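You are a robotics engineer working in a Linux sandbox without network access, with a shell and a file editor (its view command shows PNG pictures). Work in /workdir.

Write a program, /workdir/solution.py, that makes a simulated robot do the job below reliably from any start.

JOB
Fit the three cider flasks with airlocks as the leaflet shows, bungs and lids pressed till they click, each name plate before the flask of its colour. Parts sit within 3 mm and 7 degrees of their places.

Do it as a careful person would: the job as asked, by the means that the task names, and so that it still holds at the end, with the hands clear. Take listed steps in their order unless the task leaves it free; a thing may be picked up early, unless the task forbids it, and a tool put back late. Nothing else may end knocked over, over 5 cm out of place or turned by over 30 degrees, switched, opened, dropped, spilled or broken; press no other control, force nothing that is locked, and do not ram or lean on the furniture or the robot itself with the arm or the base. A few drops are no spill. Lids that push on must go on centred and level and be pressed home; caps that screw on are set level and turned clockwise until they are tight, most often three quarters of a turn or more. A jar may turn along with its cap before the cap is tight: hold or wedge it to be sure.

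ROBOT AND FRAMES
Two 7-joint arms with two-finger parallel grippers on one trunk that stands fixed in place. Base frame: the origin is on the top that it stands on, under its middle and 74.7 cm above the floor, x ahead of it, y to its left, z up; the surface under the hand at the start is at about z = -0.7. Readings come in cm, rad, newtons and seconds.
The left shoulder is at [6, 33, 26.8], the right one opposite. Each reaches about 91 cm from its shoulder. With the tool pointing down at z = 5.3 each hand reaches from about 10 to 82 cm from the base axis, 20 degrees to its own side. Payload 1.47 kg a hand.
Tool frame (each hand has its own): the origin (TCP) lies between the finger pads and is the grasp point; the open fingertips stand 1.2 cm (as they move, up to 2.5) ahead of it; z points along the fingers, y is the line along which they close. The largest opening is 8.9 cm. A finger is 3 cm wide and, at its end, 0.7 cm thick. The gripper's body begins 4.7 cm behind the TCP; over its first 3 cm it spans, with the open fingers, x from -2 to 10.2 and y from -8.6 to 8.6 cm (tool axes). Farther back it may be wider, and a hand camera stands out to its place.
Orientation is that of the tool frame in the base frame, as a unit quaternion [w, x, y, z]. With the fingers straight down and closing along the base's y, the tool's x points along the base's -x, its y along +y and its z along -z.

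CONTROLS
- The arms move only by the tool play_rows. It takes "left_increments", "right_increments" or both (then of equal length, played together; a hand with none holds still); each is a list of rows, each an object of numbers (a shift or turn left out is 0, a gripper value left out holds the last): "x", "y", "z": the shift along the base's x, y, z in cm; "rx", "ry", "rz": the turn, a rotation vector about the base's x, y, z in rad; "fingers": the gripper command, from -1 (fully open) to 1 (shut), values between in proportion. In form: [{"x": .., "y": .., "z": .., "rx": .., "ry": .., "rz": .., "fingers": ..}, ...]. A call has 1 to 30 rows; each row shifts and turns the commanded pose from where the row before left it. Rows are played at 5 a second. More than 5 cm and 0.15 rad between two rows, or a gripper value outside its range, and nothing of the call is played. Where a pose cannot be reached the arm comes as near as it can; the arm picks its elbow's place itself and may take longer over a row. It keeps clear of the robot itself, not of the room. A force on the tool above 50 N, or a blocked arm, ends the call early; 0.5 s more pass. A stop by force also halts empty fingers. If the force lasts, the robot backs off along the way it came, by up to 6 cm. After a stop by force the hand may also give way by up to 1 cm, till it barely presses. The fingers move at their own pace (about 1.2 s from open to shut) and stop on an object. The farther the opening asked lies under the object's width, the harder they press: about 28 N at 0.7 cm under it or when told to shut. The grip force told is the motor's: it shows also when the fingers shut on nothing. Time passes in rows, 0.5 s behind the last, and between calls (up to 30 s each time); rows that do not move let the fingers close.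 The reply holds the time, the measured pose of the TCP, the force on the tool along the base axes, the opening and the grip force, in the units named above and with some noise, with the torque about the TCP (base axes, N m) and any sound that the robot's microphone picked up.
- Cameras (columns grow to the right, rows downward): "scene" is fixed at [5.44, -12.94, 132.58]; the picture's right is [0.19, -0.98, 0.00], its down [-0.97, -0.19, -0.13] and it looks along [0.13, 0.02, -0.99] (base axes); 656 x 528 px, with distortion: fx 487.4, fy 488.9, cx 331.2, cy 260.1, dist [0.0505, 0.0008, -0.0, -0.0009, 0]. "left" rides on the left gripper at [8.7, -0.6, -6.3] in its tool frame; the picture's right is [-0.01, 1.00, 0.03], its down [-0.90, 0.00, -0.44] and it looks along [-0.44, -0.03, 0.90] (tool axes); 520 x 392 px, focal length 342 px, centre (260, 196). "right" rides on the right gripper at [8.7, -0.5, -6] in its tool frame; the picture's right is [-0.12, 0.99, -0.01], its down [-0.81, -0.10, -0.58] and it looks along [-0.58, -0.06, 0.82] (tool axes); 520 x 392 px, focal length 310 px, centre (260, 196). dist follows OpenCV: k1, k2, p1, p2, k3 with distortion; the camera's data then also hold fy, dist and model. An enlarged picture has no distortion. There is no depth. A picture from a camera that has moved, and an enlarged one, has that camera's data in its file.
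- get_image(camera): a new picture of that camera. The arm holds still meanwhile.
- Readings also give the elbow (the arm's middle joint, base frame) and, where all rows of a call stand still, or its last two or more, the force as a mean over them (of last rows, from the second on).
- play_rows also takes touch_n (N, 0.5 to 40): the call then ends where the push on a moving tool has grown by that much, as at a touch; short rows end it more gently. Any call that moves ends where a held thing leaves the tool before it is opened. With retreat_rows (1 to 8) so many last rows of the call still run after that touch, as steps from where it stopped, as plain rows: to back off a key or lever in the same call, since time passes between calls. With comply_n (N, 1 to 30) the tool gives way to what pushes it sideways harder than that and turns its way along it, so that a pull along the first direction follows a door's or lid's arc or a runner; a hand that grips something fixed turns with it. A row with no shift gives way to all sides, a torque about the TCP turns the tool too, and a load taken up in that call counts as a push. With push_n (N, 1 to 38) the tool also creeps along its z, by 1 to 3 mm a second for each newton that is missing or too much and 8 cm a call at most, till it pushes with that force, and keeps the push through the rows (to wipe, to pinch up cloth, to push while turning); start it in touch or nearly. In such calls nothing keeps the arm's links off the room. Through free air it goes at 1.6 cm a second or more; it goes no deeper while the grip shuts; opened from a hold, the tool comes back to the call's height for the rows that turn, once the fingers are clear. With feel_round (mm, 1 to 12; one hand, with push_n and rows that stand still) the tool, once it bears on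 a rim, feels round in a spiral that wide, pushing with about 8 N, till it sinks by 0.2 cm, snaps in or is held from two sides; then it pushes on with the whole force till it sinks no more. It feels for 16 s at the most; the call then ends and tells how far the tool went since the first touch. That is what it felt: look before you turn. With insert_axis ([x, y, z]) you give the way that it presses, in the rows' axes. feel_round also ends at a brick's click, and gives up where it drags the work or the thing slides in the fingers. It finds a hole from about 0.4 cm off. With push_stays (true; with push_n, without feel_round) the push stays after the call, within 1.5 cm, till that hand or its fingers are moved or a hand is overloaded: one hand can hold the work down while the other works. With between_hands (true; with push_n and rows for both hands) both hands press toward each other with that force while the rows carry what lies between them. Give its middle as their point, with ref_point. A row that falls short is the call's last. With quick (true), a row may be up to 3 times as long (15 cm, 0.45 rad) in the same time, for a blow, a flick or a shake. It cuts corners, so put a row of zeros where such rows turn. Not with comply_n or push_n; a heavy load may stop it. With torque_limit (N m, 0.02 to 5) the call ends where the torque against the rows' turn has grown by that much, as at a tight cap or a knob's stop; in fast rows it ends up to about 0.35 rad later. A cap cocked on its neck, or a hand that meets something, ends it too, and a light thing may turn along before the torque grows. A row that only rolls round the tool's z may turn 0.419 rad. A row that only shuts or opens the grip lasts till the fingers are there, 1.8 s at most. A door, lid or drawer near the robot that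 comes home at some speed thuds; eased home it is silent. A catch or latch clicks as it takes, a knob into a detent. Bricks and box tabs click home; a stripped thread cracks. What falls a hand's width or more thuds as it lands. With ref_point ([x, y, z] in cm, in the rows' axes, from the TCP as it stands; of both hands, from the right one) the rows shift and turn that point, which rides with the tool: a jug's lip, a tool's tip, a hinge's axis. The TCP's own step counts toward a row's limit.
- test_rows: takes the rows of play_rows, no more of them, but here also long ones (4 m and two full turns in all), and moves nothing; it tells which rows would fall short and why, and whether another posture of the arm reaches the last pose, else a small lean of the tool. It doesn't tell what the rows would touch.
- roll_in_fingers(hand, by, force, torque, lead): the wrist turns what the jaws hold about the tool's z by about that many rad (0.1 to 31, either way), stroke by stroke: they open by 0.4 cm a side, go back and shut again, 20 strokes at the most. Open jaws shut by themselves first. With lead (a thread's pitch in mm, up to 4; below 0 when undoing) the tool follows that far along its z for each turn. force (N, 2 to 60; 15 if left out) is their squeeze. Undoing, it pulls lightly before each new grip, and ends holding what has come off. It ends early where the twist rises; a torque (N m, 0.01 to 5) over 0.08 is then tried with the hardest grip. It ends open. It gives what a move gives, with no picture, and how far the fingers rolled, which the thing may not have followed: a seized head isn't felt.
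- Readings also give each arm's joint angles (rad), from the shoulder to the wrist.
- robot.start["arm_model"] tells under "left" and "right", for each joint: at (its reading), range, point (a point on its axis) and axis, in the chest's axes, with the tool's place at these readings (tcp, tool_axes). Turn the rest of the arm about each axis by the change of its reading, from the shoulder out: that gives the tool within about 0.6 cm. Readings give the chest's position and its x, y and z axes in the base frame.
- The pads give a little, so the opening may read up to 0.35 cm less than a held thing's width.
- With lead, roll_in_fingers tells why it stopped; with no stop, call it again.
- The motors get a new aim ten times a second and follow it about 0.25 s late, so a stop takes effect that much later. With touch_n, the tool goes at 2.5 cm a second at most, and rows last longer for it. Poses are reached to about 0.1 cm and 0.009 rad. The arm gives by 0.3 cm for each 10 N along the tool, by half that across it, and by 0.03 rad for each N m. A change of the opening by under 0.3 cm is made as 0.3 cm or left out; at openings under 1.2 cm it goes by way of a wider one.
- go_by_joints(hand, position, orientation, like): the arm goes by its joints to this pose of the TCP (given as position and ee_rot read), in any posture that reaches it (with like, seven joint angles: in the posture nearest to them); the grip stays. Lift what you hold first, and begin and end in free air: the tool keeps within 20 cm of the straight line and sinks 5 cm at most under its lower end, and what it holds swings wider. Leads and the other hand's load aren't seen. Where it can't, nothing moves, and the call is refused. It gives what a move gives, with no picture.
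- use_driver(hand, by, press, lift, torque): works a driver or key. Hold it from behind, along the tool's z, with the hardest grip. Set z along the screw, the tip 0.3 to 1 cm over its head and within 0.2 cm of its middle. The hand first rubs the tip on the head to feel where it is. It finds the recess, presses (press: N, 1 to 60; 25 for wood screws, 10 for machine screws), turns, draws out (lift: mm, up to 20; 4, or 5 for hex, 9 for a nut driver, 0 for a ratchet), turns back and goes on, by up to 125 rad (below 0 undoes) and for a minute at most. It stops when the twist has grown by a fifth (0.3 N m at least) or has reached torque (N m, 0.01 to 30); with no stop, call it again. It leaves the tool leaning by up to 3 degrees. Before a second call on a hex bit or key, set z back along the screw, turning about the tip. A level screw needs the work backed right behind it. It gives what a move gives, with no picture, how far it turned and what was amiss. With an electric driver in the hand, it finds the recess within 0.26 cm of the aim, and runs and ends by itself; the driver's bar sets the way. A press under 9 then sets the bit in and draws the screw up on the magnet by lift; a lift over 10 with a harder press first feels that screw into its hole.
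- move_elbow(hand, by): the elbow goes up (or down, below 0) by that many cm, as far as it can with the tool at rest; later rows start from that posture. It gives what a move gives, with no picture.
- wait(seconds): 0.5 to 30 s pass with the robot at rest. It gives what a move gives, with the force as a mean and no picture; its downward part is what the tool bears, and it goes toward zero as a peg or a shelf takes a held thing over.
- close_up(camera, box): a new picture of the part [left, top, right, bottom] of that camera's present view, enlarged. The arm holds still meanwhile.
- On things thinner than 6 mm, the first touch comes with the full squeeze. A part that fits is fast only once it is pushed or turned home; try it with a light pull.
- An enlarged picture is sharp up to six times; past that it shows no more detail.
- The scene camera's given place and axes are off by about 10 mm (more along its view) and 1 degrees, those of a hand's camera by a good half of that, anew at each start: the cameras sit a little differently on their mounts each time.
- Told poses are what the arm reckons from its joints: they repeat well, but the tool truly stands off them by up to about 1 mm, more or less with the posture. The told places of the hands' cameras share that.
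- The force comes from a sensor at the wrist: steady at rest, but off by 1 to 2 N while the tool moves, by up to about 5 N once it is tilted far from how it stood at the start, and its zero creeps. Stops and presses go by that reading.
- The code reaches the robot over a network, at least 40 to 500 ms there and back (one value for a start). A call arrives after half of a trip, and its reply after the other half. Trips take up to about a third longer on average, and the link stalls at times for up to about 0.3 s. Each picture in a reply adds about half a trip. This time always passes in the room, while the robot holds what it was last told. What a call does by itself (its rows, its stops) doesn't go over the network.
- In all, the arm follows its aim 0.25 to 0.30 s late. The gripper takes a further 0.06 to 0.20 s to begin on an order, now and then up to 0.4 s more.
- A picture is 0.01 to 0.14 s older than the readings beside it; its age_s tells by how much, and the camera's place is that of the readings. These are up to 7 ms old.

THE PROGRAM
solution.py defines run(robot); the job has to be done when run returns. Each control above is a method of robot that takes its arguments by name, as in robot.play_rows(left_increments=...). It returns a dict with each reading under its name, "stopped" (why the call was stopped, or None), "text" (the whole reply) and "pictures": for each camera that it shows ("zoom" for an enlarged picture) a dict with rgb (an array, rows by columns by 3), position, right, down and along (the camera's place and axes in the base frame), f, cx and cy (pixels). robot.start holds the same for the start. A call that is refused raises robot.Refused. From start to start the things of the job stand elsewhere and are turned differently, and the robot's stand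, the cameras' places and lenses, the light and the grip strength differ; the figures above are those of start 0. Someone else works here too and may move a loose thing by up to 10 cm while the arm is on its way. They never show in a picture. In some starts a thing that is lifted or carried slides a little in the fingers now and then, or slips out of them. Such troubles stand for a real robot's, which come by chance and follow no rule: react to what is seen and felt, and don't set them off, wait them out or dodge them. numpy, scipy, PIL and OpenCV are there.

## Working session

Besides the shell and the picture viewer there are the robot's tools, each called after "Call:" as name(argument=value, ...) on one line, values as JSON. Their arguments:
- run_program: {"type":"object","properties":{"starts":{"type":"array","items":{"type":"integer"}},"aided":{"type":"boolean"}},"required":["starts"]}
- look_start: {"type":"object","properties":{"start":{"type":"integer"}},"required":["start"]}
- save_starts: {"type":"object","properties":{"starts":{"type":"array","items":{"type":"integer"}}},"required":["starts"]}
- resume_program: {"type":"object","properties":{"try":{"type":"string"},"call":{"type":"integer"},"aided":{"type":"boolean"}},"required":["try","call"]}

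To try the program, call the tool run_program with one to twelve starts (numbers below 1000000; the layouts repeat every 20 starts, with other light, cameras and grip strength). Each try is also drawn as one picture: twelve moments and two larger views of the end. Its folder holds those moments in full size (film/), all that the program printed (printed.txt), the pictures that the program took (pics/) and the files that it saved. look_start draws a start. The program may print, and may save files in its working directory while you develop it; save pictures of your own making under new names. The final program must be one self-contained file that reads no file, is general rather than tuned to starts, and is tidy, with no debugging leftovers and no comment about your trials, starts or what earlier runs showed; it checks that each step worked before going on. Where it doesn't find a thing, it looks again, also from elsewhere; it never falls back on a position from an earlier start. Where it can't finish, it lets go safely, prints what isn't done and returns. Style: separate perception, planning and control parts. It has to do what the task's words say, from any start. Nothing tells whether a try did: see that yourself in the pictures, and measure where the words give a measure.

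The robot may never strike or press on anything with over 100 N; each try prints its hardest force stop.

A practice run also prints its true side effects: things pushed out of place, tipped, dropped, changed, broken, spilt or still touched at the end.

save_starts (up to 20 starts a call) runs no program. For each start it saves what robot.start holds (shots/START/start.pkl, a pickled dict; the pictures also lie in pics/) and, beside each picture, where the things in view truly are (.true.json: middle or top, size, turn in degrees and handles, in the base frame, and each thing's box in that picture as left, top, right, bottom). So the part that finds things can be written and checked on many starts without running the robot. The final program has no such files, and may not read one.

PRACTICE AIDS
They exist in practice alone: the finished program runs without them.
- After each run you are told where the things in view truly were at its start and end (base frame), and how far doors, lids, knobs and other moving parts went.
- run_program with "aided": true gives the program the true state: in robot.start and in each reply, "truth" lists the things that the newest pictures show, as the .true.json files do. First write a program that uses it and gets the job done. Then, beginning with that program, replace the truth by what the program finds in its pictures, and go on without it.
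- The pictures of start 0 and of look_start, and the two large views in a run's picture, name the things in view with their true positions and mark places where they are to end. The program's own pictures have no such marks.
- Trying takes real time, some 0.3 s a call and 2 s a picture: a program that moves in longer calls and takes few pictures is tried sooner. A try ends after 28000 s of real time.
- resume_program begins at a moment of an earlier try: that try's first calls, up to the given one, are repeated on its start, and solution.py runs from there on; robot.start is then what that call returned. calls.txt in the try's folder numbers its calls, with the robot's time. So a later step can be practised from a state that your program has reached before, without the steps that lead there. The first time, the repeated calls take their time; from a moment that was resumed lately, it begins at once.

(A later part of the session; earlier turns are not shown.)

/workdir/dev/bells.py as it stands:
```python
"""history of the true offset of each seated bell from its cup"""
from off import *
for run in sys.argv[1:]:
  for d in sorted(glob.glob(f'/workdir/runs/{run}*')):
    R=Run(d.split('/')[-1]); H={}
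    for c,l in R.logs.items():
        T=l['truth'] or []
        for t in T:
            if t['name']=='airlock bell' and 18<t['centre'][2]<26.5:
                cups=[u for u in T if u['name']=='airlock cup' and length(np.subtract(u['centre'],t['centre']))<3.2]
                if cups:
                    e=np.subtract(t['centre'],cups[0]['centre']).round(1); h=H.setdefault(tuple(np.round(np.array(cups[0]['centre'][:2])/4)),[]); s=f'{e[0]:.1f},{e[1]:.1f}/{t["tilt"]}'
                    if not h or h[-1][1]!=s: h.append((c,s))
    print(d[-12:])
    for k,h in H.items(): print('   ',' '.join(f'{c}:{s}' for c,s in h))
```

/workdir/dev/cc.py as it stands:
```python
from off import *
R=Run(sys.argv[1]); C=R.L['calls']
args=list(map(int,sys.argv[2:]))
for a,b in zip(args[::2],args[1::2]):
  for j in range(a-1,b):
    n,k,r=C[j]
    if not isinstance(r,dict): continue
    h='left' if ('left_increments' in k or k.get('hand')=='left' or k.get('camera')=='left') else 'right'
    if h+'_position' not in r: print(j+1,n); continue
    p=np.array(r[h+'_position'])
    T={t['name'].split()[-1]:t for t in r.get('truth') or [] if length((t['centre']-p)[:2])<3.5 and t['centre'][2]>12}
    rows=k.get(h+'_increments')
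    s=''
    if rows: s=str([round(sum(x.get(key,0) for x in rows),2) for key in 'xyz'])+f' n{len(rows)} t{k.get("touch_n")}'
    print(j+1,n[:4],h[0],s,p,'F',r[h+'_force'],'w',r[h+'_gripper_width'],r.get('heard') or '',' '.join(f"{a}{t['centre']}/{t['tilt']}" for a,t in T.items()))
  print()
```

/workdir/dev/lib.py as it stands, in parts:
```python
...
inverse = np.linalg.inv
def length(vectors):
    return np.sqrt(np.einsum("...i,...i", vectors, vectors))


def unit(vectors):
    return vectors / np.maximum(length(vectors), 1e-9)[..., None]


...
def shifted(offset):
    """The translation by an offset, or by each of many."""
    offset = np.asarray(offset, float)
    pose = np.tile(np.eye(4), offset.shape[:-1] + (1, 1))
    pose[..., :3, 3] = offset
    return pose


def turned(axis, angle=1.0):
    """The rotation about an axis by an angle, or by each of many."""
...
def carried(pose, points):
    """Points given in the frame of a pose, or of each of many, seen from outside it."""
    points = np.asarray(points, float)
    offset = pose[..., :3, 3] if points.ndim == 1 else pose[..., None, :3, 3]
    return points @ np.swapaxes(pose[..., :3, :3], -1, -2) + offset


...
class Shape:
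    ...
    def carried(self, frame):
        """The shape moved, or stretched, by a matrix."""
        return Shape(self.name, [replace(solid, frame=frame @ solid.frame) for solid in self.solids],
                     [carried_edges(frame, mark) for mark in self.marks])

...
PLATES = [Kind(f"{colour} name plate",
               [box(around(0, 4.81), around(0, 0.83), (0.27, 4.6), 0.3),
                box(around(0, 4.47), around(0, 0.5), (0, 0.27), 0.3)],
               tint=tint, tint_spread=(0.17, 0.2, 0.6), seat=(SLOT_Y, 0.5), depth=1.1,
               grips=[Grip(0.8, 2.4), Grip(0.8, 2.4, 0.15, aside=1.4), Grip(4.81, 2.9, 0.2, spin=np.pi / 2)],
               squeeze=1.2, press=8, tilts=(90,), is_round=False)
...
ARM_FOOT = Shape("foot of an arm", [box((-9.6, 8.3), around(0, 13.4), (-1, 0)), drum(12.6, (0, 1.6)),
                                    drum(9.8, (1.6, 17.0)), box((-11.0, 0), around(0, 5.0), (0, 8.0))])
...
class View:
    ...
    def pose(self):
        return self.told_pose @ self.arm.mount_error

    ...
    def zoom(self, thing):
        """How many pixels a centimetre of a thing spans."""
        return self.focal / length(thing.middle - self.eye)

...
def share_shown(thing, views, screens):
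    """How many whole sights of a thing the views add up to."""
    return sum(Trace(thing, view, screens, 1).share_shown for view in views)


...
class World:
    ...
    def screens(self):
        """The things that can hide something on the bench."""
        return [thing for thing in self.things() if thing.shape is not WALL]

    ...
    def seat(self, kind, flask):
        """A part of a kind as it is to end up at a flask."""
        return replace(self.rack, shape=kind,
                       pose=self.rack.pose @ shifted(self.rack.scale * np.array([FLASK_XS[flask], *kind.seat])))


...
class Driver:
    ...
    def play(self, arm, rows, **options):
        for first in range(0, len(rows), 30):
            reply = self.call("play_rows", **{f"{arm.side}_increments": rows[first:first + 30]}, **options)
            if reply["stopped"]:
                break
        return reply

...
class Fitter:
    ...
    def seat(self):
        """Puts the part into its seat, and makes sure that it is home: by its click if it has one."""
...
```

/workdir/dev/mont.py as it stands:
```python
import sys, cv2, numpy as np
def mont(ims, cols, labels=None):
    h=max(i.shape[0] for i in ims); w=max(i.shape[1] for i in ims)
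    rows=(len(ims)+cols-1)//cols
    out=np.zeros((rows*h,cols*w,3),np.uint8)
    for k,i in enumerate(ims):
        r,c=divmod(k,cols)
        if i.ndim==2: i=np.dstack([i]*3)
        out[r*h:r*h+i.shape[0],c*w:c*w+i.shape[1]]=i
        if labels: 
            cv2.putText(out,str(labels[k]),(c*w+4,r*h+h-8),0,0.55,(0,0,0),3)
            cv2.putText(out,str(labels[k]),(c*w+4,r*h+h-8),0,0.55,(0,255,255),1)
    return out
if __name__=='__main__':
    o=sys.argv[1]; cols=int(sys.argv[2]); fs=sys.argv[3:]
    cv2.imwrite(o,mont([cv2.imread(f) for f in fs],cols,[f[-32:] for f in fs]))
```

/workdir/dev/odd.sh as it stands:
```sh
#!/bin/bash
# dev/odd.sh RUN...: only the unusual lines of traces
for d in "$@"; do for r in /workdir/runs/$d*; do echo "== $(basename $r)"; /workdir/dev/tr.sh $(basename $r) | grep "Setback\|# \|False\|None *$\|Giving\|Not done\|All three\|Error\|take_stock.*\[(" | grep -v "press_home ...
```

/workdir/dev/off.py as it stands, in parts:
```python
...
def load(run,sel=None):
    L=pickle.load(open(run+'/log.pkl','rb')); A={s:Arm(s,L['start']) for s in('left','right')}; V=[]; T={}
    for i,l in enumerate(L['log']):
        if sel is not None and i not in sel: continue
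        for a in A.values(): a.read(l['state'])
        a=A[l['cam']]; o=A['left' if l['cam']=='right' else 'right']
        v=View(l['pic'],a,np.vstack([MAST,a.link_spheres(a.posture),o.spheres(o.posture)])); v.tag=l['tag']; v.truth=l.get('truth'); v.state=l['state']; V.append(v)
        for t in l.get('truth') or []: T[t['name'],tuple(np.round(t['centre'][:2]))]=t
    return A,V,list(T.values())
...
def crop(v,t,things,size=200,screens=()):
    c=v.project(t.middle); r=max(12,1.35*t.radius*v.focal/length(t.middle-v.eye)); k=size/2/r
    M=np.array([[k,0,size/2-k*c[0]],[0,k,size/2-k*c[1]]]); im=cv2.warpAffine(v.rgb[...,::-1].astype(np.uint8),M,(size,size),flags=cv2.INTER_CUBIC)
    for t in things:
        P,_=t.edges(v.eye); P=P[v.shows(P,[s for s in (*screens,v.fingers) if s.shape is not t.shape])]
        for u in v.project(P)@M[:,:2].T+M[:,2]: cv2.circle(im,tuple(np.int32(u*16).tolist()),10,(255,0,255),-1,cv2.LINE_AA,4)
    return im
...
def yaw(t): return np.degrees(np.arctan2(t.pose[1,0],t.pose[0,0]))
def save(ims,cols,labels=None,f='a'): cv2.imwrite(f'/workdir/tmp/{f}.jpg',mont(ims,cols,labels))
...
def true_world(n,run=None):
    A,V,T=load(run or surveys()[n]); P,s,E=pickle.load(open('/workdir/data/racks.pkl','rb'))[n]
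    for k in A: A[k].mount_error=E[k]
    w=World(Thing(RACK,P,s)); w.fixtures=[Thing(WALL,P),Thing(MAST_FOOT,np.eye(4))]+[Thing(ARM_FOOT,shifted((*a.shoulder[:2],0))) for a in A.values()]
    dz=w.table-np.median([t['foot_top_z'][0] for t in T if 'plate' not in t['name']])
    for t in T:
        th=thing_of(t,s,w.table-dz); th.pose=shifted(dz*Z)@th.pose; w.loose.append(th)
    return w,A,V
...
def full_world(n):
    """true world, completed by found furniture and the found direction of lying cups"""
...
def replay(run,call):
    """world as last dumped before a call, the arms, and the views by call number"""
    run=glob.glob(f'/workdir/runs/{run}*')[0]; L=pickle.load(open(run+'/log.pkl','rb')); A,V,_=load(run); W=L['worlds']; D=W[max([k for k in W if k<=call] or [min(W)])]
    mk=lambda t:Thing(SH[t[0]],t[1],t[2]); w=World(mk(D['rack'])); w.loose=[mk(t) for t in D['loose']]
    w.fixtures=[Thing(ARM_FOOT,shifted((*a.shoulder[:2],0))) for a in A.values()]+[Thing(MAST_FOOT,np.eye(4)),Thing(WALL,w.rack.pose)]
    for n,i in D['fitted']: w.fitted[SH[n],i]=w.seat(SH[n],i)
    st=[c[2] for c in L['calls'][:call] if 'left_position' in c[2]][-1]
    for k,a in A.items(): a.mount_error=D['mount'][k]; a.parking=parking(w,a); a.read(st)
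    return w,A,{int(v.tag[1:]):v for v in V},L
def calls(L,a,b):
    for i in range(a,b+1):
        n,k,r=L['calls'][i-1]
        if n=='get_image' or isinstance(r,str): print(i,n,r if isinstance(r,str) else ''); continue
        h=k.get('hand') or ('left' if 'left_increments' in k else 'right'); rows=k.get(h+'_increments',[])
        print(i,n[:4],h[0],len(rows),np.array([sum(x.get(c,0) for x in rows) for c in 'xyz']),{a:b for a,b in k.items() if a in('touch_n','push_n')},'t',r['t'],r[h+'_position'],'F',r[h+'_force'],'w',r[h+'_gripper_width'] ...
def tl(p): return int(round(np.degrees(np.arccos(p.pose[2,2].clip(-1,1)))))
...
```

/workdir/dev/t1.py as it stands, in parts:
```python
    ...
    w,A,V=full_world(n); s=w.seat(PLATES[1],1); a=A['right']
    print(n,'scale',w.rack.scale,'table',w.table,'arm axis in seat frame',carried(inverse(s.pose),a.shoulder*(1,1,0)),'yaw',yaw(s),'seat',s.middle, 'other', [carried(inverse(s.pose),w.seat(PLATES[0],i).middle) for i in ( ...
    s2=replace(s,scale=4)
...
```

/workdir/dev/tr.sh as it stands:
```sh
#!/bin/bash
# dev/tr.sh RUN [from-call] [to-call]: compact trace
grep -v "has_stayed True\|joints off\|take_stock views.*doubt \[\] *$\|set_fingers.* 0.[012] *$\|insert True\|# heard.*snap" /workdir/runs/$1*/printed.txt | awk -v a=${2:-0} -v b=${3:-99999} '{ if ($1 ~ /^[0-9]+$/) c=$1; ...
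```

View /workdir/runs/040_start16/pics/000_scene.png

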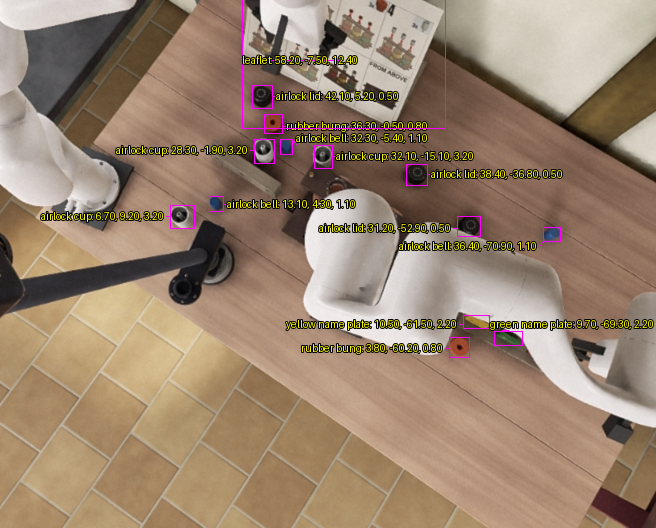

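```bash
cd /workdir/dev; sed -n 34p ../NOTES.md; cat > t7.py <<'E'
from off import *
ims=[];lab=[]
for n in (16,5):
    w,A,V=full_world(n); s=w.seat(PLATES[0],1); a=A['right']
    print(n,'table',w.table,'scale',w.rack.scale,'seat',s.pose[:3,3],'yaw',yaw(s),'shoulder',a.shoulder,'in seat frame',carried(inverse(s.pose),a.shoulder*(1,1,0)))
    vs=sorted(V,key=lambda v:-share_shown(s,[v],[t for t in w.screens() if t.shape is not ARM_FOOT])*v.zoom(s))[:4]
    for v in vs:
        big=replace(s,scale=s.scale*2.2,pose=shifted(-2*Z)@s.pose)
        ims.append(crop(v,big,[s],330)); lab.append(f'{n} {v.tag}')
save(ims,4,lab)
E
python t7.py
```

```text
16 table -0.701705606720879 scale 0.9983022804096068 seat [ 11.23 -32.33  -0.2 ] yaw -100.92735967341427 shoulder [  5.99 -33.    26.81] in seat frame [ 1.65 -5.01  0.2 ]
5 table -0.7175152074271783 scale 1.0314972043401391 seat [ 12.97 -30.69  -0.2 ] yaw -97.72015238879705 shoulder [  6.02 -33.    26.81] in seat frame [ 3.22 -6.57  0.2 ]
```

View /workdir/tmp/a.jpg

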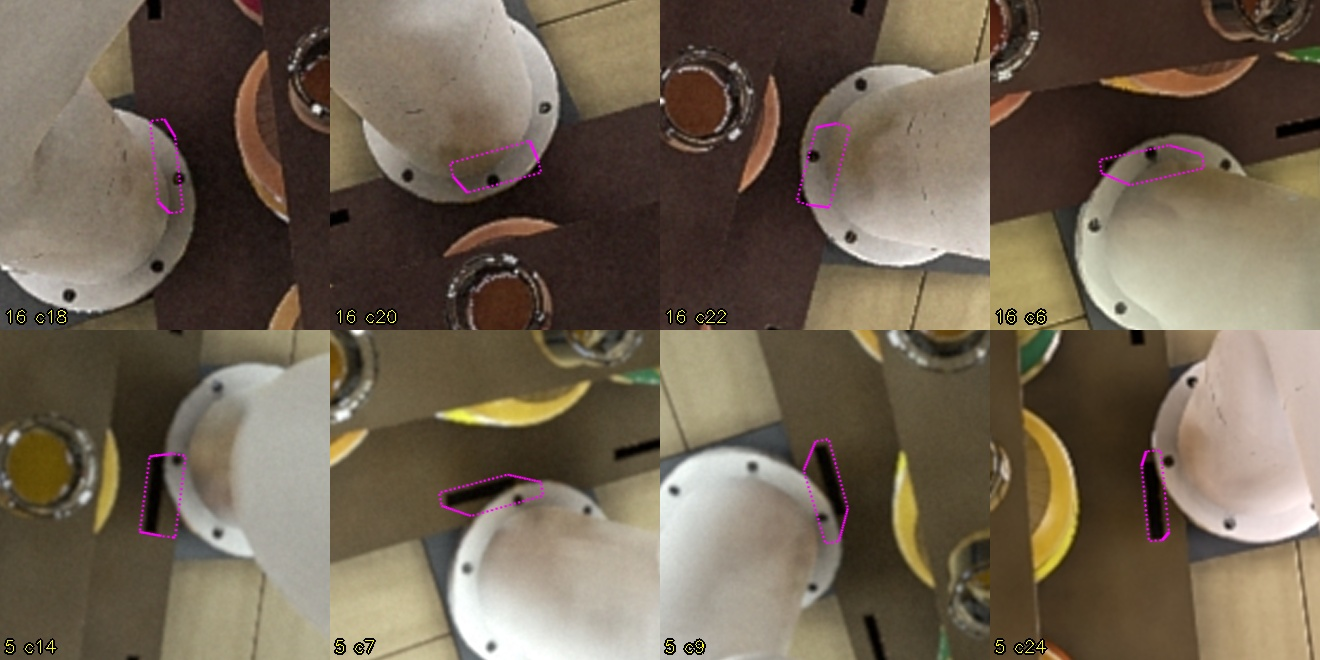

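Call:
run_program(starts=[125], aided=true)

```text
start 125: the program ran to its end; ended at 959 s after 520 calls; force stops 0; side effects: none; picture: runs/041_start125/film.png
truly, at the start (base frame, cm): airlock cup middle [9.1, 0.7, 3.4], turned 140.0 degrees; red name plate middle [16.7, -67.7, 2.3], turned 58.0 degrees; airlock cup middle [43.5, -27.6, 3.4], turned 90.0 degrees; airlock bell middle [29.0, -51.3, 1.2], turned -41.0 degrees; yellow name plate middle [21.2, -61.0, 2.3], turned 57.0 degrees; airlock cup middle [30.3, -4.6, 3.4], turned 132.0 degrees; airlock bell middle [12.2, 11.8, 1.2], turned -62.0 degrees; green name plate middle [12.3, -74.5, 2.3], turned 57.0 degrees; rubber bung middle [39.5, 7.8, 0.9], turned -5.0 degrees; airlock lid middle [37.1, -13.6, 0.6], turned 116.0 degrees; rubber bung middle [33.2, -45.8, 0.9], turned 119.0 degrees; airlock lid middle [38.8, 0.2, 0.6], turned -101.0 degrees; rubber bung middle [47.2, -6.1, 0.9], turned -27.0 degrees; airlock lid middle [39.0, -55.1, 0.6], turned 101.0 degrees; leaflet middle [63.1, 2.9, 12.5], turned -98.0 degrees
truly, at the end (base frame, cm): airlock cup middle [23.1, -32.2, 20.5], turned 139.0 degrees; red name plate middle [14.7, -18.0, 2.2], turned -98.0 degrees; airlock cup middle [21.3, -45.0, 20.5], turned 52.0 degrees; airlock bell middle [24.8, -19.4, 23.0], turned 42.0 degrees; yellow name plate middle [21.2, -61.0, 2.3], turned 57.0 degrees; airlock cup middle [24.8, -19.4, 20.5], turned 126.0 degrees; green name plate middle [11.2, -43.7, 2.2], turned 82.0 degrees; rubber bung middle [23.0, -32.2, 17.7], turned -13.0 degrees; airlock lid middle [24.8, -19.4, 24.6], turned 112.0 degrees; rubber bung middle [21.3, -45.0, 17.7], turned 108.0 degrees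; airlock lid middle [23.1, -32.2, 24.6], turned -135.0 degrees; rubber bung middle [24.8, -19.3, 17.7], turned -48.0 degrees; airlock lid middle [21.3, -45.0, 24.6], turned 93.0 degrees
r[-0.28 -0.02  0.01]/0 
 440  824 rack_offset [-0.03 -0.07  0.  ] 
 442  826 find_held moved [-0. -0.  0.] 0.1deg err[-0.26 -0.01 -0.04]/0 
 442  826 rack_offset [-0.01 -0.07  0.  ] 
 449  835 centre [0.   0.03 0.01] 
 449  835 insert True clicks 3 
 450  836 set_fingers 5.16 -> 5.16 0.0 
 452  839 set_fingers 1.50 -> 1.56 0.0 
  # heard 454 snap
 454  844 sink 40 -> -0.02 side [ 0.08 -0.04] clicks 4 
 454  844 press_home None clicks 4 
 458  848 next_transfer ======== left lid@[ 36.97 -13.64   0.67]/0 w4.5 tilt 0->0 seat True q[0.98 0.57 0.   1.86 0.   0.71 0.2 ] q[1.23 0.27 0.   1.55 0.   1.32 0.31] 
 459  851 set_fingers 5.76 -> 5.76 0.0 
 464  864 follow_up lid@[ 36.96 -13.71   0.67]/0 err[-0.14 -0.11  0.07]/0 share 1.00 like 0.38 losses [[ 20.95 -61.14   1.38] [ 20.99 -60.97   1.38] [  2.   -85.25   1.38] [ 21.16 -45.     1.38]] 
 466  869 has_stayed True 
 469  874 set_fingers 2.96 -> 4.20 27.7 
 476  883 find_held moved [-0.01  0.03  0.21] 0.1deg err[-0.15  0.07 -0.11]/1 
 476  883 rack_offset [-0.01  0.    0.  ] 
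 478  884 find_held moved [-0.  0.  0.] 0.0deg err[-0.15  0.03 -0.08]/0 
 478  884 rack_offset [-0.02 -0.01  0.  ] 
 481  889 centre [ 0.   -0.02  0.01] 
 481  889 insert True clicks 4 
 482  891 set_fingers 5.16 -> 5.12 0.1 
 484  894 set_fingers 1.50 -> 1.52 0.2 
  # heard 486 snap
 486  900 sink 40 -> -0.08 side [ 0.   -0.09] clicks 5 
 486  900 press_home None clicks 5 
 490  904 next_transfer ======== right lid@[ 38.87 -55.2    0.67]/0 w4.5 tilt 15->15 seat True q[-0.53  0.29 -0.06  2.26  0.    0.85 -0.06] q[-0.67 -0.77  0.    2.49  0.    1.69 -0.01] 
 491  908 set_fingers 5.76 -> 5.76 0.1 
  # joints off 494 right [-0.52  0.04 -0.06  1.6  -0.01  1.76 -0.06] [-0.86  0.04  0.29  1.6  -0.02  1.77 -0.04] None
 496  920 follow_up lid@[ 38.79 -55.04   0.67]/0 err[-0.21  0.06  0.07]/0 share 1.00 like 0.44 losses [[ 20.95 -61.14   1.38] [ 20.99 -60.97   1.38] [  2.   -85.25   1.38] [ 21.16 -45.     1.38]] 
 498  925 has_stayed True 
 501  930 set_fingers 2.96 -> 4.36 27.7 
 508  940 find_held moved [-0.   -0.02  0.14] 0.1deg err[-0.19  0.14 -0.02]/0 
 508  940 rack_offset [ 0.07 -0.02  0.  ] 
 510  943 centre [0.01 0.02 0.01] 
 510  943 insert True clicks 5 
 511  944 set_fingers 5.16 -> 5.16 0.0 
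 513  947 set_fingers 1.50 -> 1.56 0.0 
  # heard 515 snap
 515  952 sink 40 -> -0.02 side [0.06 0.01] clicks 6 
 515  952 press_home None clicks 6 
Not done: the name plate of the middle flask.
  # calls 520 pics 83 sim 959 robot wall 1086 own 84
```

```bash
cd /workdir/dev; python bells.py 041; ./odd.sh 041_start125; grep -n -E "next_transfer|Setback|take_stock" ../runs/041_start125/printed.txt | cut -c1-170 | head -30; cat selfdata.py | head -40; cat ../runs/017*/printed.txt | cut -c1-220 | head -40
```

```text
041_start125
    306:0.1,0.0/0
    332:-0.1,0.1/0 496:0.0,0.0/0
    378:-0.2,-0.1/0 394:-0.2,-0.2/0 422:0.0,0.0/0
== 041_start125
 24 44 take_stock views 10 missing [('green', 1), ('airlock rest', 1)] doubt [airlock rest@[22.63 1.99 0.77]/0 green@[11.54 -75.92
 340 662 has_stayed False 
Setback: the bell has been moved.
Setback: the bell is not home.
Setback: the fingers have not closed on the bell.
Not done: the of the middle flask.
 # calls 520 pics 83 sim 959 robot wall 1086 own 84
14:  24   44 take_stock views 10 missing [('green name plate', 1), ('airlock rest', 1)] doubt [airlock rest@[22.63  1.99  0.77]/0 green name plate@[ 11.54 -75.92   2.16]/
17:  29   87 take_stock views 11 missing [] doubt [] (3s)
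22:  38  115 next_transfer ======== None (4s)
25:  42  126 take_stock views 2 missing [] doubt [] 
26:  42  126 next_transfer ======== right red name plate@[ 16.5  -68.17   2.37]/0 w0.8 tilt 38->38 seat True q[-2.27  0.56  0.8   2.09  0.    1.18 -2.47] q[-0.38  0.91  1
45:  79  190 next_transfer ======== right green name plate@[ 12.25 -74.47   2.37]/0 w0.8 tilt 38->38 seat True q[-2.14  0.66  0.61  1.82  0.    1.31 -2.52] q[-0.81 -0.27 
61: 111  244 next_transfer ======== None (4s)
64: 115  255 take_stock views 2 missing [] doubt [] 
65: 115  255 next_transfer ======== right bung@[39.48  7.75  0.95]/0 w4.2 tilt 30->30 seat True q[ 0.72  0.59 -0.03  1.82  0.6   1.02 -2.32] q[ 0.29 -0.73 -0.48  2.66  0.
79: 142  304 next_transfer ======== left bung@[47.09 -6.06  0.95]/0 w4.2 tilt 0->0 seat True q[ 0.76  0.58  0.    1.83  0.    0.74 -0.29] q[ 1.23  0.31  0.    1.72  0.   
95: 173  363 next_transfer ======== right bung@[ 33.1  -45.96   0.95]/0 w4.2 tilt 30->30 seat True q[-0.61  0.22  0.14  2.37  0.    1.08  0.06] q[-0.67 -0.47  0.01  2.53 
109: 199  411 next_transfer ======== right cup@[8.92 0.77 3.45]/0 w4.3 tilt 15->15 seat True q[ 0.57 -0.1   0.81  2.65  0.53  0.69  0.94] q[ 0.04 -0.87  0.02  2.67  0.   
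125: 227  458 next_transfer ======== left cup@[30.23 -4.52  3.45]/0 w4.3 tilt 0->0 seat True q[ 1.    0.2   0.    2.33  0.    0.61 -0.05] q[1.23 0.29 0.   1.66 0.   1.19 
138: 254  508 next_transfer ======== right cup@[ 43.43 -27.69   3.45]/0 w4.3 tilt 15->15 seat True q[-0.07  0.17  0.2   2.33  0.    0.91  0.13] q[-0.67 -0.77  0.    2.62 
155: 283  560 next_transfer ======== right bell@[11.97 11.74  1.25]/0 w2.6 tilt 15->15 seat True q[1.   0.39 0.39 2.09 0.   0.91 0.6 ] q[ 0.03 -0.86  0.03  2.54  0.    1.
167: 307  604 next_transfer ======== right bell@[ 28.78 -51.19   1.25]/0 w2.6 tilt 15->15 seat True q[-0.24 -0.06 -0.46  2.64  0.    0.81  0.1 ] q[ 0.62 -0.62  0.01  2.41
179: 333  646 next_transfer ======== right bell@[  1.83 -85.73   1.25]/0 w2.6 tilt 15->15 seat True q[-1.61  0.61 -0.03  1.67  0.    1.12 -0.07] q[-0.67 -0.77  0.    2.5 
183:Setback: the bell has been moved.
186: 346  671 take_stock views 2 missing [] doubt [] 
187: 346  671 next_transfer ======== right bell@[ -3.18 -83.71   1.24]/0 w2.5 tilt 15->15 seat True q[-1.14  0.5  -0.56  2.02  0.    0.74 -1.38] q[-0.67 -0.77  0.    2.5 
199:Setback: the bell is not home.
200: 379  722 next_transfer ======== right bell@[ 21.15 -45.15  23.57]/1 w2.5 tilt 31->30 seat True q[-0.5  -0.7   0.21  2.5  -0.25  1.71  2.34] q[-0.47 -0.69  0.17  2.49
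206:Setback: the fingers have not closed on the bell.
209: 396  750 take_stock views 2 missing [] doubt [] 
210: 396  750 next_transfer ======== right bell@[ 21.86 -45.24  23.05]/25 w2.5 tilt 5->30 seat True q[-1.28 -1.11  0.39  2.63  0.27  1.63  2.05] q[-0.87 -0.68 -0.16  2.49
224: 423  793 next_transfer ======== right lid@[38.63  0.11  0.67]/0 w4.5 tilt 15->15 seat True q[0.79 0.46 0.   1.98 0.   0.96 0.01] q[ 0.03 -0.86  0.03  2.53  0.    1.7
240: 458  848 next_transfer ======== left lid@[ 36.97 -13.64   0.67]/0 w4.5 tilt 0->0 seat True q[0.98 0.57 0.   1.86 0.   0.71 0.2 ] q[1.23 0.27 0.   1.55 0.   1.32 0.31
256: 490  904 next_transfer ======== right lid@[ 38.87 -55.2    0.67]/0 w4.5 tilt 15->15 seat True q[-0.53  0.29 -0.06  2.26  0.    0.85 -0.06] q[-0.67 -0.77  0.    2.49 
from off import *
st,O=pickle.load(open('/workdir/runs/017_start98/self.pkl','rb')); A={s:Arm(s,st) for s in('left','right')}; D=pickle.load(open('/workdir/data/self.pkl','rb'))
joints = np.concatenate([[joint] * len(row) for joint, row in LINKS])
HIT=[]; FREE=[]
for d in D:
    if d['k']>3 and len(d['Q'])>=min(d['k'],26)-1:
        FREE+=[(d['side'],q) for q in d['Q'][:-1][::-2]]
        if d['why'] and 'body' in d['why']:
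            f=np.clip(1-d['short']/length((d['P'][-1]-d['P'][-2])[:3,3]),-.5,1); HIT.append((d['side'],d['Q'][-2]+f*(d['Q'][-1]-d['Q'][-2])))
{'stopped': None, 'text': 'every row is in reach', 'every row is in reach': '', 'truth': [{'name': 'airlock cup', 'centre': [47.9, -5.1, 3.4], 'size': [4.1, 4.1, 7.6], 'yaw': 129.0, 'tilt': 0, 'foot_top_z': [-0.3, 7.2]},
{'stopped': None, 'text': "right hand would fall short: row 18, 19, 20, 21, 22, 23, 24, 25, 26 (row 18: the arm would meet the robot's body; short by 0.9 cm and 0.0 rad; no clear posture reaches the last pose from here)"
{'stopped': None, 'text': "right hand would fall short: row 20, 21, 22, 23, 24, 25, 26 (row 20: the arm would meet the robot's body; short by 1.3 cm and 0.0 rad; no clear posture reaches the last pose from here)", 'right
239 188.7717182636261
480 361.31942915916443
693 538.6696124076843
```

```bash
cd /workdir/dev; sed -n 155,223p ../runs/041_start125/printed.txt | cut -c1-150 | grep -v -E "joints off|has_stayed True"; python cc.py 041_start125 362 379
```

```text
 283  560 next_transfer ======== right bell@[11.97 11.74  1.25]/0 w2.6 tilt 15->15 seat True q[1.   0.39 0.39 2.09 0.   0.91 0.6 ] q[ 0.03 -0.86  0.03
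 284  564 set_fingers 3.86 -> 3.84 0.1 
 288  572 follow_up bell@[12.04 11.66  1.25]/0 err[-0.16 -0.14  0.05]/0 share 1.00 like 0.53 losses [[ 20.95 -61.14   1.38] [ 20.99 -60.97   1.38]] 
 293  584 set_fingers 1.86 -> 2.52 16.4 
 300  593 find_held moved [-0.03 -0.01  0.13] 0.0deg err[-0.27 -0.04  0.01]/0 
 300  593 rack_offset [-0.04 -0.06  0.  ] 
 302  598 centre [ 0.    0.   -0.01] 
 302  598 insert True clicks 3 
 303  600 set_fingers 3.26 -> 3.20 0.2 
 306  603 rack_offset [-0.04 -0.07  0.  ] 
 306  603 find_seated [-0.03 -0.    0.  ]/0 err[-0.27  0.05  0.05]/0 
 307  604 next_transfer ======== right bell@[ 28.78 -51.19   1.25]/0 w2.6 tilt 15->15 seat True q[-0.24 -0.06 -0.46  2.64  0.    0.81  0.1 ] q[ 0.62 -
 308  607 set_fingers 3.86 -> 3.80 0.0 
 311  612 follow_up bell@[ 28.85 -51.17   1.25]/0 err[-0.15  0.13  0.05]/0 share 1.00 like 0.58 losses [[ 20.95 -61.14   1.38] [ 20.99 -60.97   1.38]]
 316  622 set_fingers 1.86 -> 2.56 16.8 
 323  632 find_held moved [-0.01 -0.02  0.15] 0.1deg err[-0.17 -0.18 -0.  ]/1 
 323  632 rack_offset [-0.03 -0.1   0.  ] 
 328  640 centre [-0.02  0.01 -0.07] 
 328  640 insert True clicks 3 
 329  642 set_fingers 3.26 -> 3.24 0.1 
 332  645 rack_offset [-0.01 -0.08  0.  ] 
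 332  645 find_seated [-0.15 -0.05  0.  ]/0 err[-0.2  -0.14  0.05]/0 
 333  646 next_transfer ======== right bell@[  1.83 -85.73   1.25]/0 w2.6 tilt 15->15 seat True q[-1.61  0.61 -0.03  1.67  0.    1.12 -0.07] q[-0.67 -
 334  649 set_fingers 3.86 -> 3.84 0.1 
 338  657 follow_up bell@[  2.   -85.25   1.25]/0 err[-0.1   0.15  0.05]/0 share 1.00 like 0.55 losses [[ 20.95 -61.14   1.38] [ 20.99 -60.97   1.38]]
 340  662 has_stayed False 
Setback: the bell has been moved.
 344  669 look_at [  2.   -85.25   1.38] [('right', array([ 12.66, -93.72,  43.52]))] 
 346  671 look_at [  2.   -85.25   1.38] [('right', array([ -9.71, -85.37,  44.12]))] 
 346  671 take_stock views 2 missing [] doubt [] 
 346  671 next_transfer ======== right bell@[ -3.18 -83.71   1.24]/0 w2.5 tilt 15->15 seat True q[-1.14  0.5  -0.56  2.02  0.    0.74 -1.38] q[-0.67 -
 347  674 set_fingers 3.85 -> 3.84 0.0 
 350  680 follow_up bell@[ -3.23 -83.85   1.24]/0 err[-0.23 -0.05  0.04]/0 share 1.00 like 0.61 losses [[ 20.95 -61.14   1.38] [ 20.99 -60.97   1.38] 
 355  690 set_fingers 1.85 -> 2.56 16.4 
 362  701 find_held moved [0.03 0.   0.06] 0.1deg err[-0.16  0.1   0.07]/0 
 362  701 rack_offset [ 0.06 -0.01  0.  ] 
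 374  716 centre [ 0.03 -0.03 -0.01] 
 374  716 insert True clicks 3 
 375  718 set_fingers 3.26 -> 3.24 0.0 
 378  721 rack_offset [ 0.03 -0.04  0.  ] 
 378  721 find_seated [ 0.07 -0.24  0.53]/1 err[ 0.05 -0.05  0.57]/0 
Setback: the bell is not home.
 379  722 next_transfer ======== right bell@[ 21.15 -45.15  23.57]/1 w2.5 tilt 31->30 seat True q[-0.5  -0.7   0.21  2.5  -0.25  1.71  2.34] q[-0.47 -
 380  724 set_fingers 3.85 -> 3.84 0.1 
 383  729 follow_up bell@[ 21.16 -45.    23.57]/1 err[0.06 0.1  0.57]/0 share 0.55 like 0.59 losses [[ 20.95 -61.14   1.38] [ 20.99 -60.97   1.38] [  
 388  739 set_fingers 1.85 -> 1.84 0.0 
 389  741 set_fingers 3.85 -> 3.84 0.1 
Setback: the fingers have not closed on the bell.
 394  747 look_at [ 21.16 -45.     1.38] [('right', array([ 34.74, -53.95,  42.53]))] 
 396  750 look_at [ 21.16 -45.     1.38] [('right', array([ 11.54, -45.01,  44.63]))] 
 396  750 take_stock views 2 missing [] doubt [] 
 396  750 next_transfer ======== right bell@[ 21.86 -45.24  23.05]/25 w2.5 tilt 5->30 seat True q[-1.28 -1.11  0.39  2.63  0.27  1.63  2.05] q[-0.87 -
 397  753 set_fingers 3.85 -> 3.84 0.1 
 400  755 follow_up bell@[ 21.94 -45.18  23.05]/25 err[0.84 0.02 0.05]/0 share 0.65 like 0.47 losses [[ 20.95 -61.14   1.38] [ 20.99 -60.97   1.38] [ 
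 405  766 set_fingers 1.85 -> 2.48 16.5 
 412  778 find_held moved [0.6  0.01 0.12] 25.2deg err[-0.05 -0.16 -0.14]/25 
 412  778 rack_offset [ 0.2  -0.21  0.  ] 
 414  780 find_held moved [ 0.   -0.01 -0.  ] 0.1deg err[-0.05 -0.14 -0.01]/0 
 414  780 rack_offset [ 0.22 -0.26  0.  ] 
 418  787 centre [-0.03 -0.    0.09] 
 418  787 insert True clicks 3 
 419  788 set_fingers 3.25 -> 3.24 0.1 
 422  792 rack_offset [ 0.21 -0.23  0.  ] 
 422  792 find_seated [-0.04  0.01  0.  ]/0 err[-0.26  0.1   0.05]/0 
362 get_image
363 play r [0.06, -0.05, 0.1] n1 tNone [ 21.3  -45.09  32.61] F [-0.7, 0.1, 0.1] w 2.56  bell[21.3, -45.0, 28.3]/0 cup[21.3, -45.0, 20.5]/0 bung[21.3, -45.0, 17.7]/0
364 play r [-0.02, 0.06, -4.59] n12 t4.0 [ 21.32 -45.06  28.06] F [-0.6, 0.1, 0.1] w 2.56  bell[21.3, -45.1, 23.8]/0 cup[21.3, -45.0, 20.5]/0 bung[21.3, -45.0, 17.7]/0
365 play r [-0.01, 0.02, 0.02] n1 tNone [ 21.32 -45.06  28.08] F [-0.5, 0.0, 0.2] w 2.56  bell[21.3, -45.1, 23.8]/0 cup[21.3, -45.0, 20.5]/0 bung[21.3, -45.0, 17.7]/0
366 play r [-0.01, 0.02, 0.01] n1 tNone [ 21.22 -45.    28.09] F [-0.4, 0.1, 0.1] w 2.56  bell[21.2, -45.0, 23.8]/0 cup[21.3, -45.0, 20.5]/0 bung[21.3, -45.0, 17.7]/0
367 play r [0.04, -0.01, -0.08] n1 tNone [ 21.31 -45.09  28.06] F [-0.5, 0.1, 0.2] w 2.56  bell[21.3, -45.1, 23.8]/0 cup[21.3, -45.0, 20.5]/0 bung[21.3, -45.0, 17.7]/0
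368 play r [-0.0, 0.03, -0.06] n1 tNone [ 21.39 -44.98  27.95] F [-0.6, 0.1, 0.1] w 2.56  bell[21.4, -45.0, 23.7]/0 cup[21.3, -45.0, 20.5]/0 bung[21.3, -45.0, 17.7]/0
369 play r [-0.04, -0.02, 0.07] n1 tNone [ 21.23 -45.02  28.08] F [-0.5, 0.1, 0.2] w 2.56  bell[21.2, -45.0, 23.8]/0 cup[21.3, -45.0, 20.5]/0 bung[21.3, -45.0, 17.7]/0
370 play r [0.04, -0.0, 0.01] n1 tNone [ 21.23 -45.02  28.06] F [-0.5, 0.1, 0.2] w 2.56  bell[21.2, -45.0, 23.8]/0 cup[21.3, -45.0, 20.5]/0 bung[21.3, -45.0, 17.7]/0
371 play r [0.04, -0.0, -0.06] n1 tNone [ 21.37 -45.    27.98] F [-0.6, 0.0, 0.2] w 2.56  bell[21.4, -45.0, 23.7]/0 cup[21.3, -45.0, 20.5]/0 bung[21.3, -45.0, 17.7]/0
372 play r [-0.03, -0.01, -0.02] n1 tNone [ 21.35 -45.    27.93] F [-0.6, 0.2, 0.3] w 2.56  bell[21.4, -45.0, 23.7]/0 cup[21.3, -45.0, 20.5]/0 bung[21.3, -45.0, 17.7]/0
373 play r [-0.02, -0.01, 0.08] n1 tNone [ 21.33 -45.07  28.02] F [-0.6, 0.2, 0.2] w 2.56  bell[21.3, -45.1, 23.8]/0 cup[21.3, -45.0, 20.5]/0 bung[21.3, -45.0, 17.7]/0
374 play r [-0.01, 0.02, 0.04] n1 tNone [ 21.33 -45.06  28.01] F [-0.5, 0.3, 0.2] w 2.56  bell[21.3, -45.1, 23.8]/0 cup[21.3, -45.0, 20.5]/0 bung[21.3, -45.0, 17.7]/0
375 play r [0, 0, 0] n2 tNone [ 21.29 -45.04  28.02] F [-0.8, 0.3, 0.1] w 3.24  bell[21.1, -45.1, 23.0]/0 cup[21.3, -45.0, 20.5]/0 bung[21.3, -45.0, 17.7]/0
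376 play r [0.01, -0.05, 4.59] n2 tNone [ 21.28 -45.06  32.72] F [-0.7, 0.1, 0.1] w 3.24  bell[21.1, -45.1, 23.0]/0 cup[21.3, -45.0, 20.5]/0 bung[21.3, -45.0, 17.7]/0
377 play r [0.98, -0.79, 4.56] n2 tNone [ 22.31 -45.86  37.25] F [-0.6, 0.0, 0.3] w 3.24  bell[21.1, -45.1, 23.0]/0 cup[21.3, -45.0, 20.5]/0 bung[21.3, -45.0, 17.7]/0
378 get_image
379 play r [-0.11, 0.06, 0.16] n1 tNone [ 22.17 -45.78  37.44] F [-0.5, 0.3, 0.2] w 3.24  bell[21.1, -45.1, 23.0]/0 cup[21.3, -45.0, 20.5]/0 bung[21.3, -45.0, 17.7]/0
```

```bash
cd /workdir/dev; cat > release.py <<'E'
"""true shift of a bell when it is let go, in the tool's level axes"""
from off import *
rows=[]
for d in sorted(glob.glob('/workdir/runs/0[2-9]*')):
    try: L=pickle.load(open(d+'/log.pkl','rb'))
    except Exception: continue
    C=L['calls']
    for i,(n,k,r) in enumerate(C):
        if n!='play_rows' or not isinstance(r,dict) or not isinstance(C[i-1][2],dict): continue
        h='left' if 'left_increments' in k else 'right'
        if 'fingers' not in k[h+'_increments'][0]: continue
        p=np.array(r[h+'_position'])
        def tr(j): return {t['name'].split()[-1]:t for t in C[j][2].get('truth') or [] if length((t['centre']-p)[:2])<3 and t['centre'][2]>12}
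        a,b=tr(i-1),tr(i)
        if 'bell' not in a or 'bell' not in b or 'lid' in a or 'cup' not in a or a['bell']['centre'][2]-b['bell']['centre'][2]<.25: continue
        w,x,y,z=r[h+'_ee_rot']; M=Rotation.from_quat([x,y,z,w]).as_matrix(); yy=unit(M[:,1]*(1,1,0)); xx=np.cross(yy,-Z); A=np.array([xx,yy,Z]).T
        t=np.degrees(np.arcsin(M[:,2]@xx)); s=np.subtract(b['bell']['centre'],a['bell']['centre'])@A; e=np.subtract(b['bell']['centre'],b['cup']['centre'])@A
        rel=carried(inverse(shifted(p)@turned(Rotation.from_matrix(M).as_rotvec())),np.array(a['bell']['centre'])+1.8*Z)
        rows.append((round(t),d[-12:],i+1,h[0],s,e[:2],a['bell']['tilt'],C[i-1][2][h+'_gripper_force'],rel[[0,2]]))
for r in sorted(rows,key=lambda r:r[0]): print(*r,'*'*int(length(r[4][:2])/.07))
E
timeout 550 python release.py
```

```text
-16 033_start119 417 r [ 0.   0.  -0.6] [-0.08  0.06] 0 24.6 [0.57 1.64] 
-15 023_start103 503 r [ 0.   0.  -0.8] [ 0.09 -0.11] 1 21.2 [0.54 2.23] 
-15 025_start107 333 r [ 0.   0.  -0.8] [-0.2   0.01] 0 17.1 [0.58 2.25] 
-15 028_start108 421 r [-0.01 -0.14 -0.6 ] [-0.09 -0.21] 0 16.5 [0.55 2.28] **
-15 039_start122 439 r [ 0.13  0.04 -0.8 ] [0.22 0.  ] 0 16.4 [0.42 2.33] **
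-15 041_start125 303 r [ 0.   0.  -0.8] [0.1  0.01] 0 16.3 [0.67 2.34] 
-15 041_start125 329 r [-0.08 -0.06 -0.7 ] [-0.02 -0.14] 0 16.1 [0.75 2.49] *
-15 041_start125 375 r [-0.16  0.12 -0.8 ] [-0.1  0.2] 0 16.4 [0.67 2.32] **
-1 023_start115 539 r [ 0.   0.  -0.7] [-0.14  0.02] 1 27.0 [0.01 1.37] 
-1 024_start112 533 r [ 0.   0.  -0.6] [-0.09 -0.05] 0 27.0 [0.07 2.1 ] 
-1 025_start107 357 r [ 0.06  0.08 -0.7 ] [-0.08  0.06] 0 16.9 [0.01 2.15] *
-1 039_start122 396 r [ 0.1  -0.02 -0.8 ] [ 0.1  -0.02] 0 16.1 [0.07 2.03] *
-1 039_start128 387 r [ 0.   0.  -0.5] [0. 0.] 1 22.1 [0.16 1.46] 
0 022_start102 399 r [ 0.1  -0.02 -0.7 ] [ 0.2  -0.04] 0 16.4 [0.13 2.08] *
0 023_start103 527 r [ 0.   0.  -0.7] [-0.05 -0.13] 0 21.5 [0.06 2.17] 
0 023_start103 551 r [ 0.09 -0.03 -0.7 ] [0. 0.] 0 21.8 [0.07 1.95] *
0 023_start115 515 r [ 0.   0.  -0.7] [-0.11  0.09] 0 21.6 [0.14 2.22] 
0 023_start115 563 r [ 0.   0.  -0.8] [0. 0.] 0 21.8 [0.13 1.59] 
0 024_start101 296 l [ 0.   0.  -0.8] [0. 0.] 0 16.6 [0.18 1.94] 
0 024_start101 320 l [ 0.   0.  -0.8] [-0.    0.14] 0 16.3 [0.12 1.36] 
0 024_start110 358 l [ 0.   0.  -0.8] [-0.09  0.05] 1 16.6 [0.04 1.38] 
0 024_start112 557 r [ 0.1  -0.03 -0.7 ] [0. 0.] 0 27.3 [0.07 2.09] *
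0 025_start104 311 r [ 0.   0.  -0.7] [-0.09 -0.03] 0 27.2 [0.08 1.38] 
0 025_start104 335 r [-0.05  0.08 -0.7 ] [-0.14  0.03] 0 27.3 [0.11 1.97] *
0 025_start104 364 r [-0.02 -0.1  -0.7 ] [ 0.08 -0.12] 0 27.2 [0.1  2.07] *
0 025_start106 289 r [ 0.   0.  -0.8] [0. 0.] 0 16.0 [-0.02  1.96] 
0 028_start108 445 r [ 0.   0.  -0.7] [-0.14 -0.03] 0 16.7 [0.07 1.38] 
0 028_start108 469 r [ 0.14 -0.01 -0.7 ] [-0.08 -0.07] 0 16.9 [-0.02  1.38] **
0 028_start109 287 r [ 0.03 -0.09 -0.7 ] [-0.19 -0.07] 1 19.4 [0.01 1.49] *
0 028_start109 313 l [-0.1  -0.01 -0.8 ] [0. 0.] 0 16.7 [0.28 1.53] *
0 028_start109 339 r [ 0.   0.  -0.6] [-0.1  -0.01] 0 15.9 [0.   2.41] 
0 028_start113 342 l [ 0.1   0.01 -0.6 ] [-0.1  -0.01] 0 15.7 [-0.03  2.2 ] *
0 028_start113 366 l [ 0.   0.  -0.6] [-0.2   0.11] 0 19.5 [-0.05  1.51] 
0 028_start113 390 l [ 0.   0.  -0.6] [-0.06 -0.13] 0 16.2 [0.06 2.12] 
0 033_start114 387 r [-0.01 -0.1  -0.8 ] [ 0.1  -0.01] 0 27.4 [0.07 1.94] *
0 033_start117 348 l [ 0.   0.  -0.8] [0.03 0.09] 0 16.5 [-0.07  2.08] 
0 033_start117 398 r [ 0.12 -0.08 -0.8 ] [0.2  0.03] 0 16.0 [-0.07  1.41] **
0 033_start118 306 r [ 0.04 -0.09 -0.7 ] [0. 0.] 0 16.7 [0.11 2.06] *
0 033_start118 354 r [ 0.   0.  -0.8] [ 0.11 -0.09] 0 16.5 [0.18 2.  ] 
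0 039_start120 345 r [ 0.   0.  -0.9] [0.11 0.09] 0 27.1 [0.12 2.1 ] 
0 039_start120 375 r [ 0.04 -0.09 -0.7 ] [ 0.13 -0.05] 0 26.7 [0.06 2.18] *
0 039_start120 399 r [-0.03 -0.09 -0.8 ] [ 0.09 -0.03] 0 26.7 [0.04 2.21] *
0 039_start128 364 r [ 0.   0.  -0.6] [0. 0.] 0 21.7 [0.09 1.88] 
1 025_start107 309 r [ 0.   0.  -0.8] [0. 0.] 0 16.7 [0.06 2.  ] 
1 033_start117 374 r [ 0.   0.  -0.8] [0.06 0.08] 0 16.4 [-0.    2.04] 
1 033_start118 330 r [-0.08 -0.06 -0.8 ] [ 0.06 -0.08] 0 17.0 [0.22 1.48] *
5 041_start125 419 r [ 0.   0.  -0.9] [0. 0.] 0 16.6 [-0.83  2.25] 
14 022_start102 375 r [ 0.09 -0.04 -0.6 ] [ 0.09 -0.04] 0 16.5 [-0.39  2.4 ] *
15 022_start102 423 r [ 0.   0.  -0.7] [0.09 0.03] 0 16.7 [-0.42  2.31] 
15 024_start101 361 l [ 0.   0.  -0.8] [ 0.09 -0.05] 0 18.8 [-0.23  1.64] 
15 024_start110 383 l [ 0.   0.  -0.7] [-0.1  0. ] 0 16.3 [-0.32  2.24] 
15 025_start106 313 r [-0.1   0.01 -0.8 ] [0. 0.] 0 16.7 [-0.3   2.31] *
15 028_start111 419 r [ 0.   0.  -0.8] [0. 0.] 0 21.8 [-0.29  2.34] 
15 028_start111 443 r [ 0.   0.  -0.8] [-0.03 -0.1 ] 0 17.4 [-0.3   2.36] 
15 033_start119 367 l [ 0.   0.  -0.7] [0. 0.] 0 21.8 [-0.15  1.64] 
15 033_start119 391 l [ 0.   0.  -0.6] [-0.03  0.09] 0 24.4 [-0.24  1.66] 
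15 033_start119 441 r [ 0.   0.  -0.8] [0.1  0.01] 1 17.0 [-0.29  2.38] 
15 039_start122 368 r [ 0.   0.  -0.8] [0. 0.] 1 16.2 [-0.33  2.37] 
15 039_start128 337 l [-0.01 -0.14 -0.6 ] [ 0.06 -0.22] 0 17.3 [-0.31  2.33] **
30 024_start110 333 l [ 0.   0.  -0.6] [0.07 0.07] 0 16.6 [-0.73  2.29] 
45 028_start111 393 l [ 0.12 -0.08 -0.8 ] [0.1  0.02] 0 21.5 [-1.26  2.35] **
```

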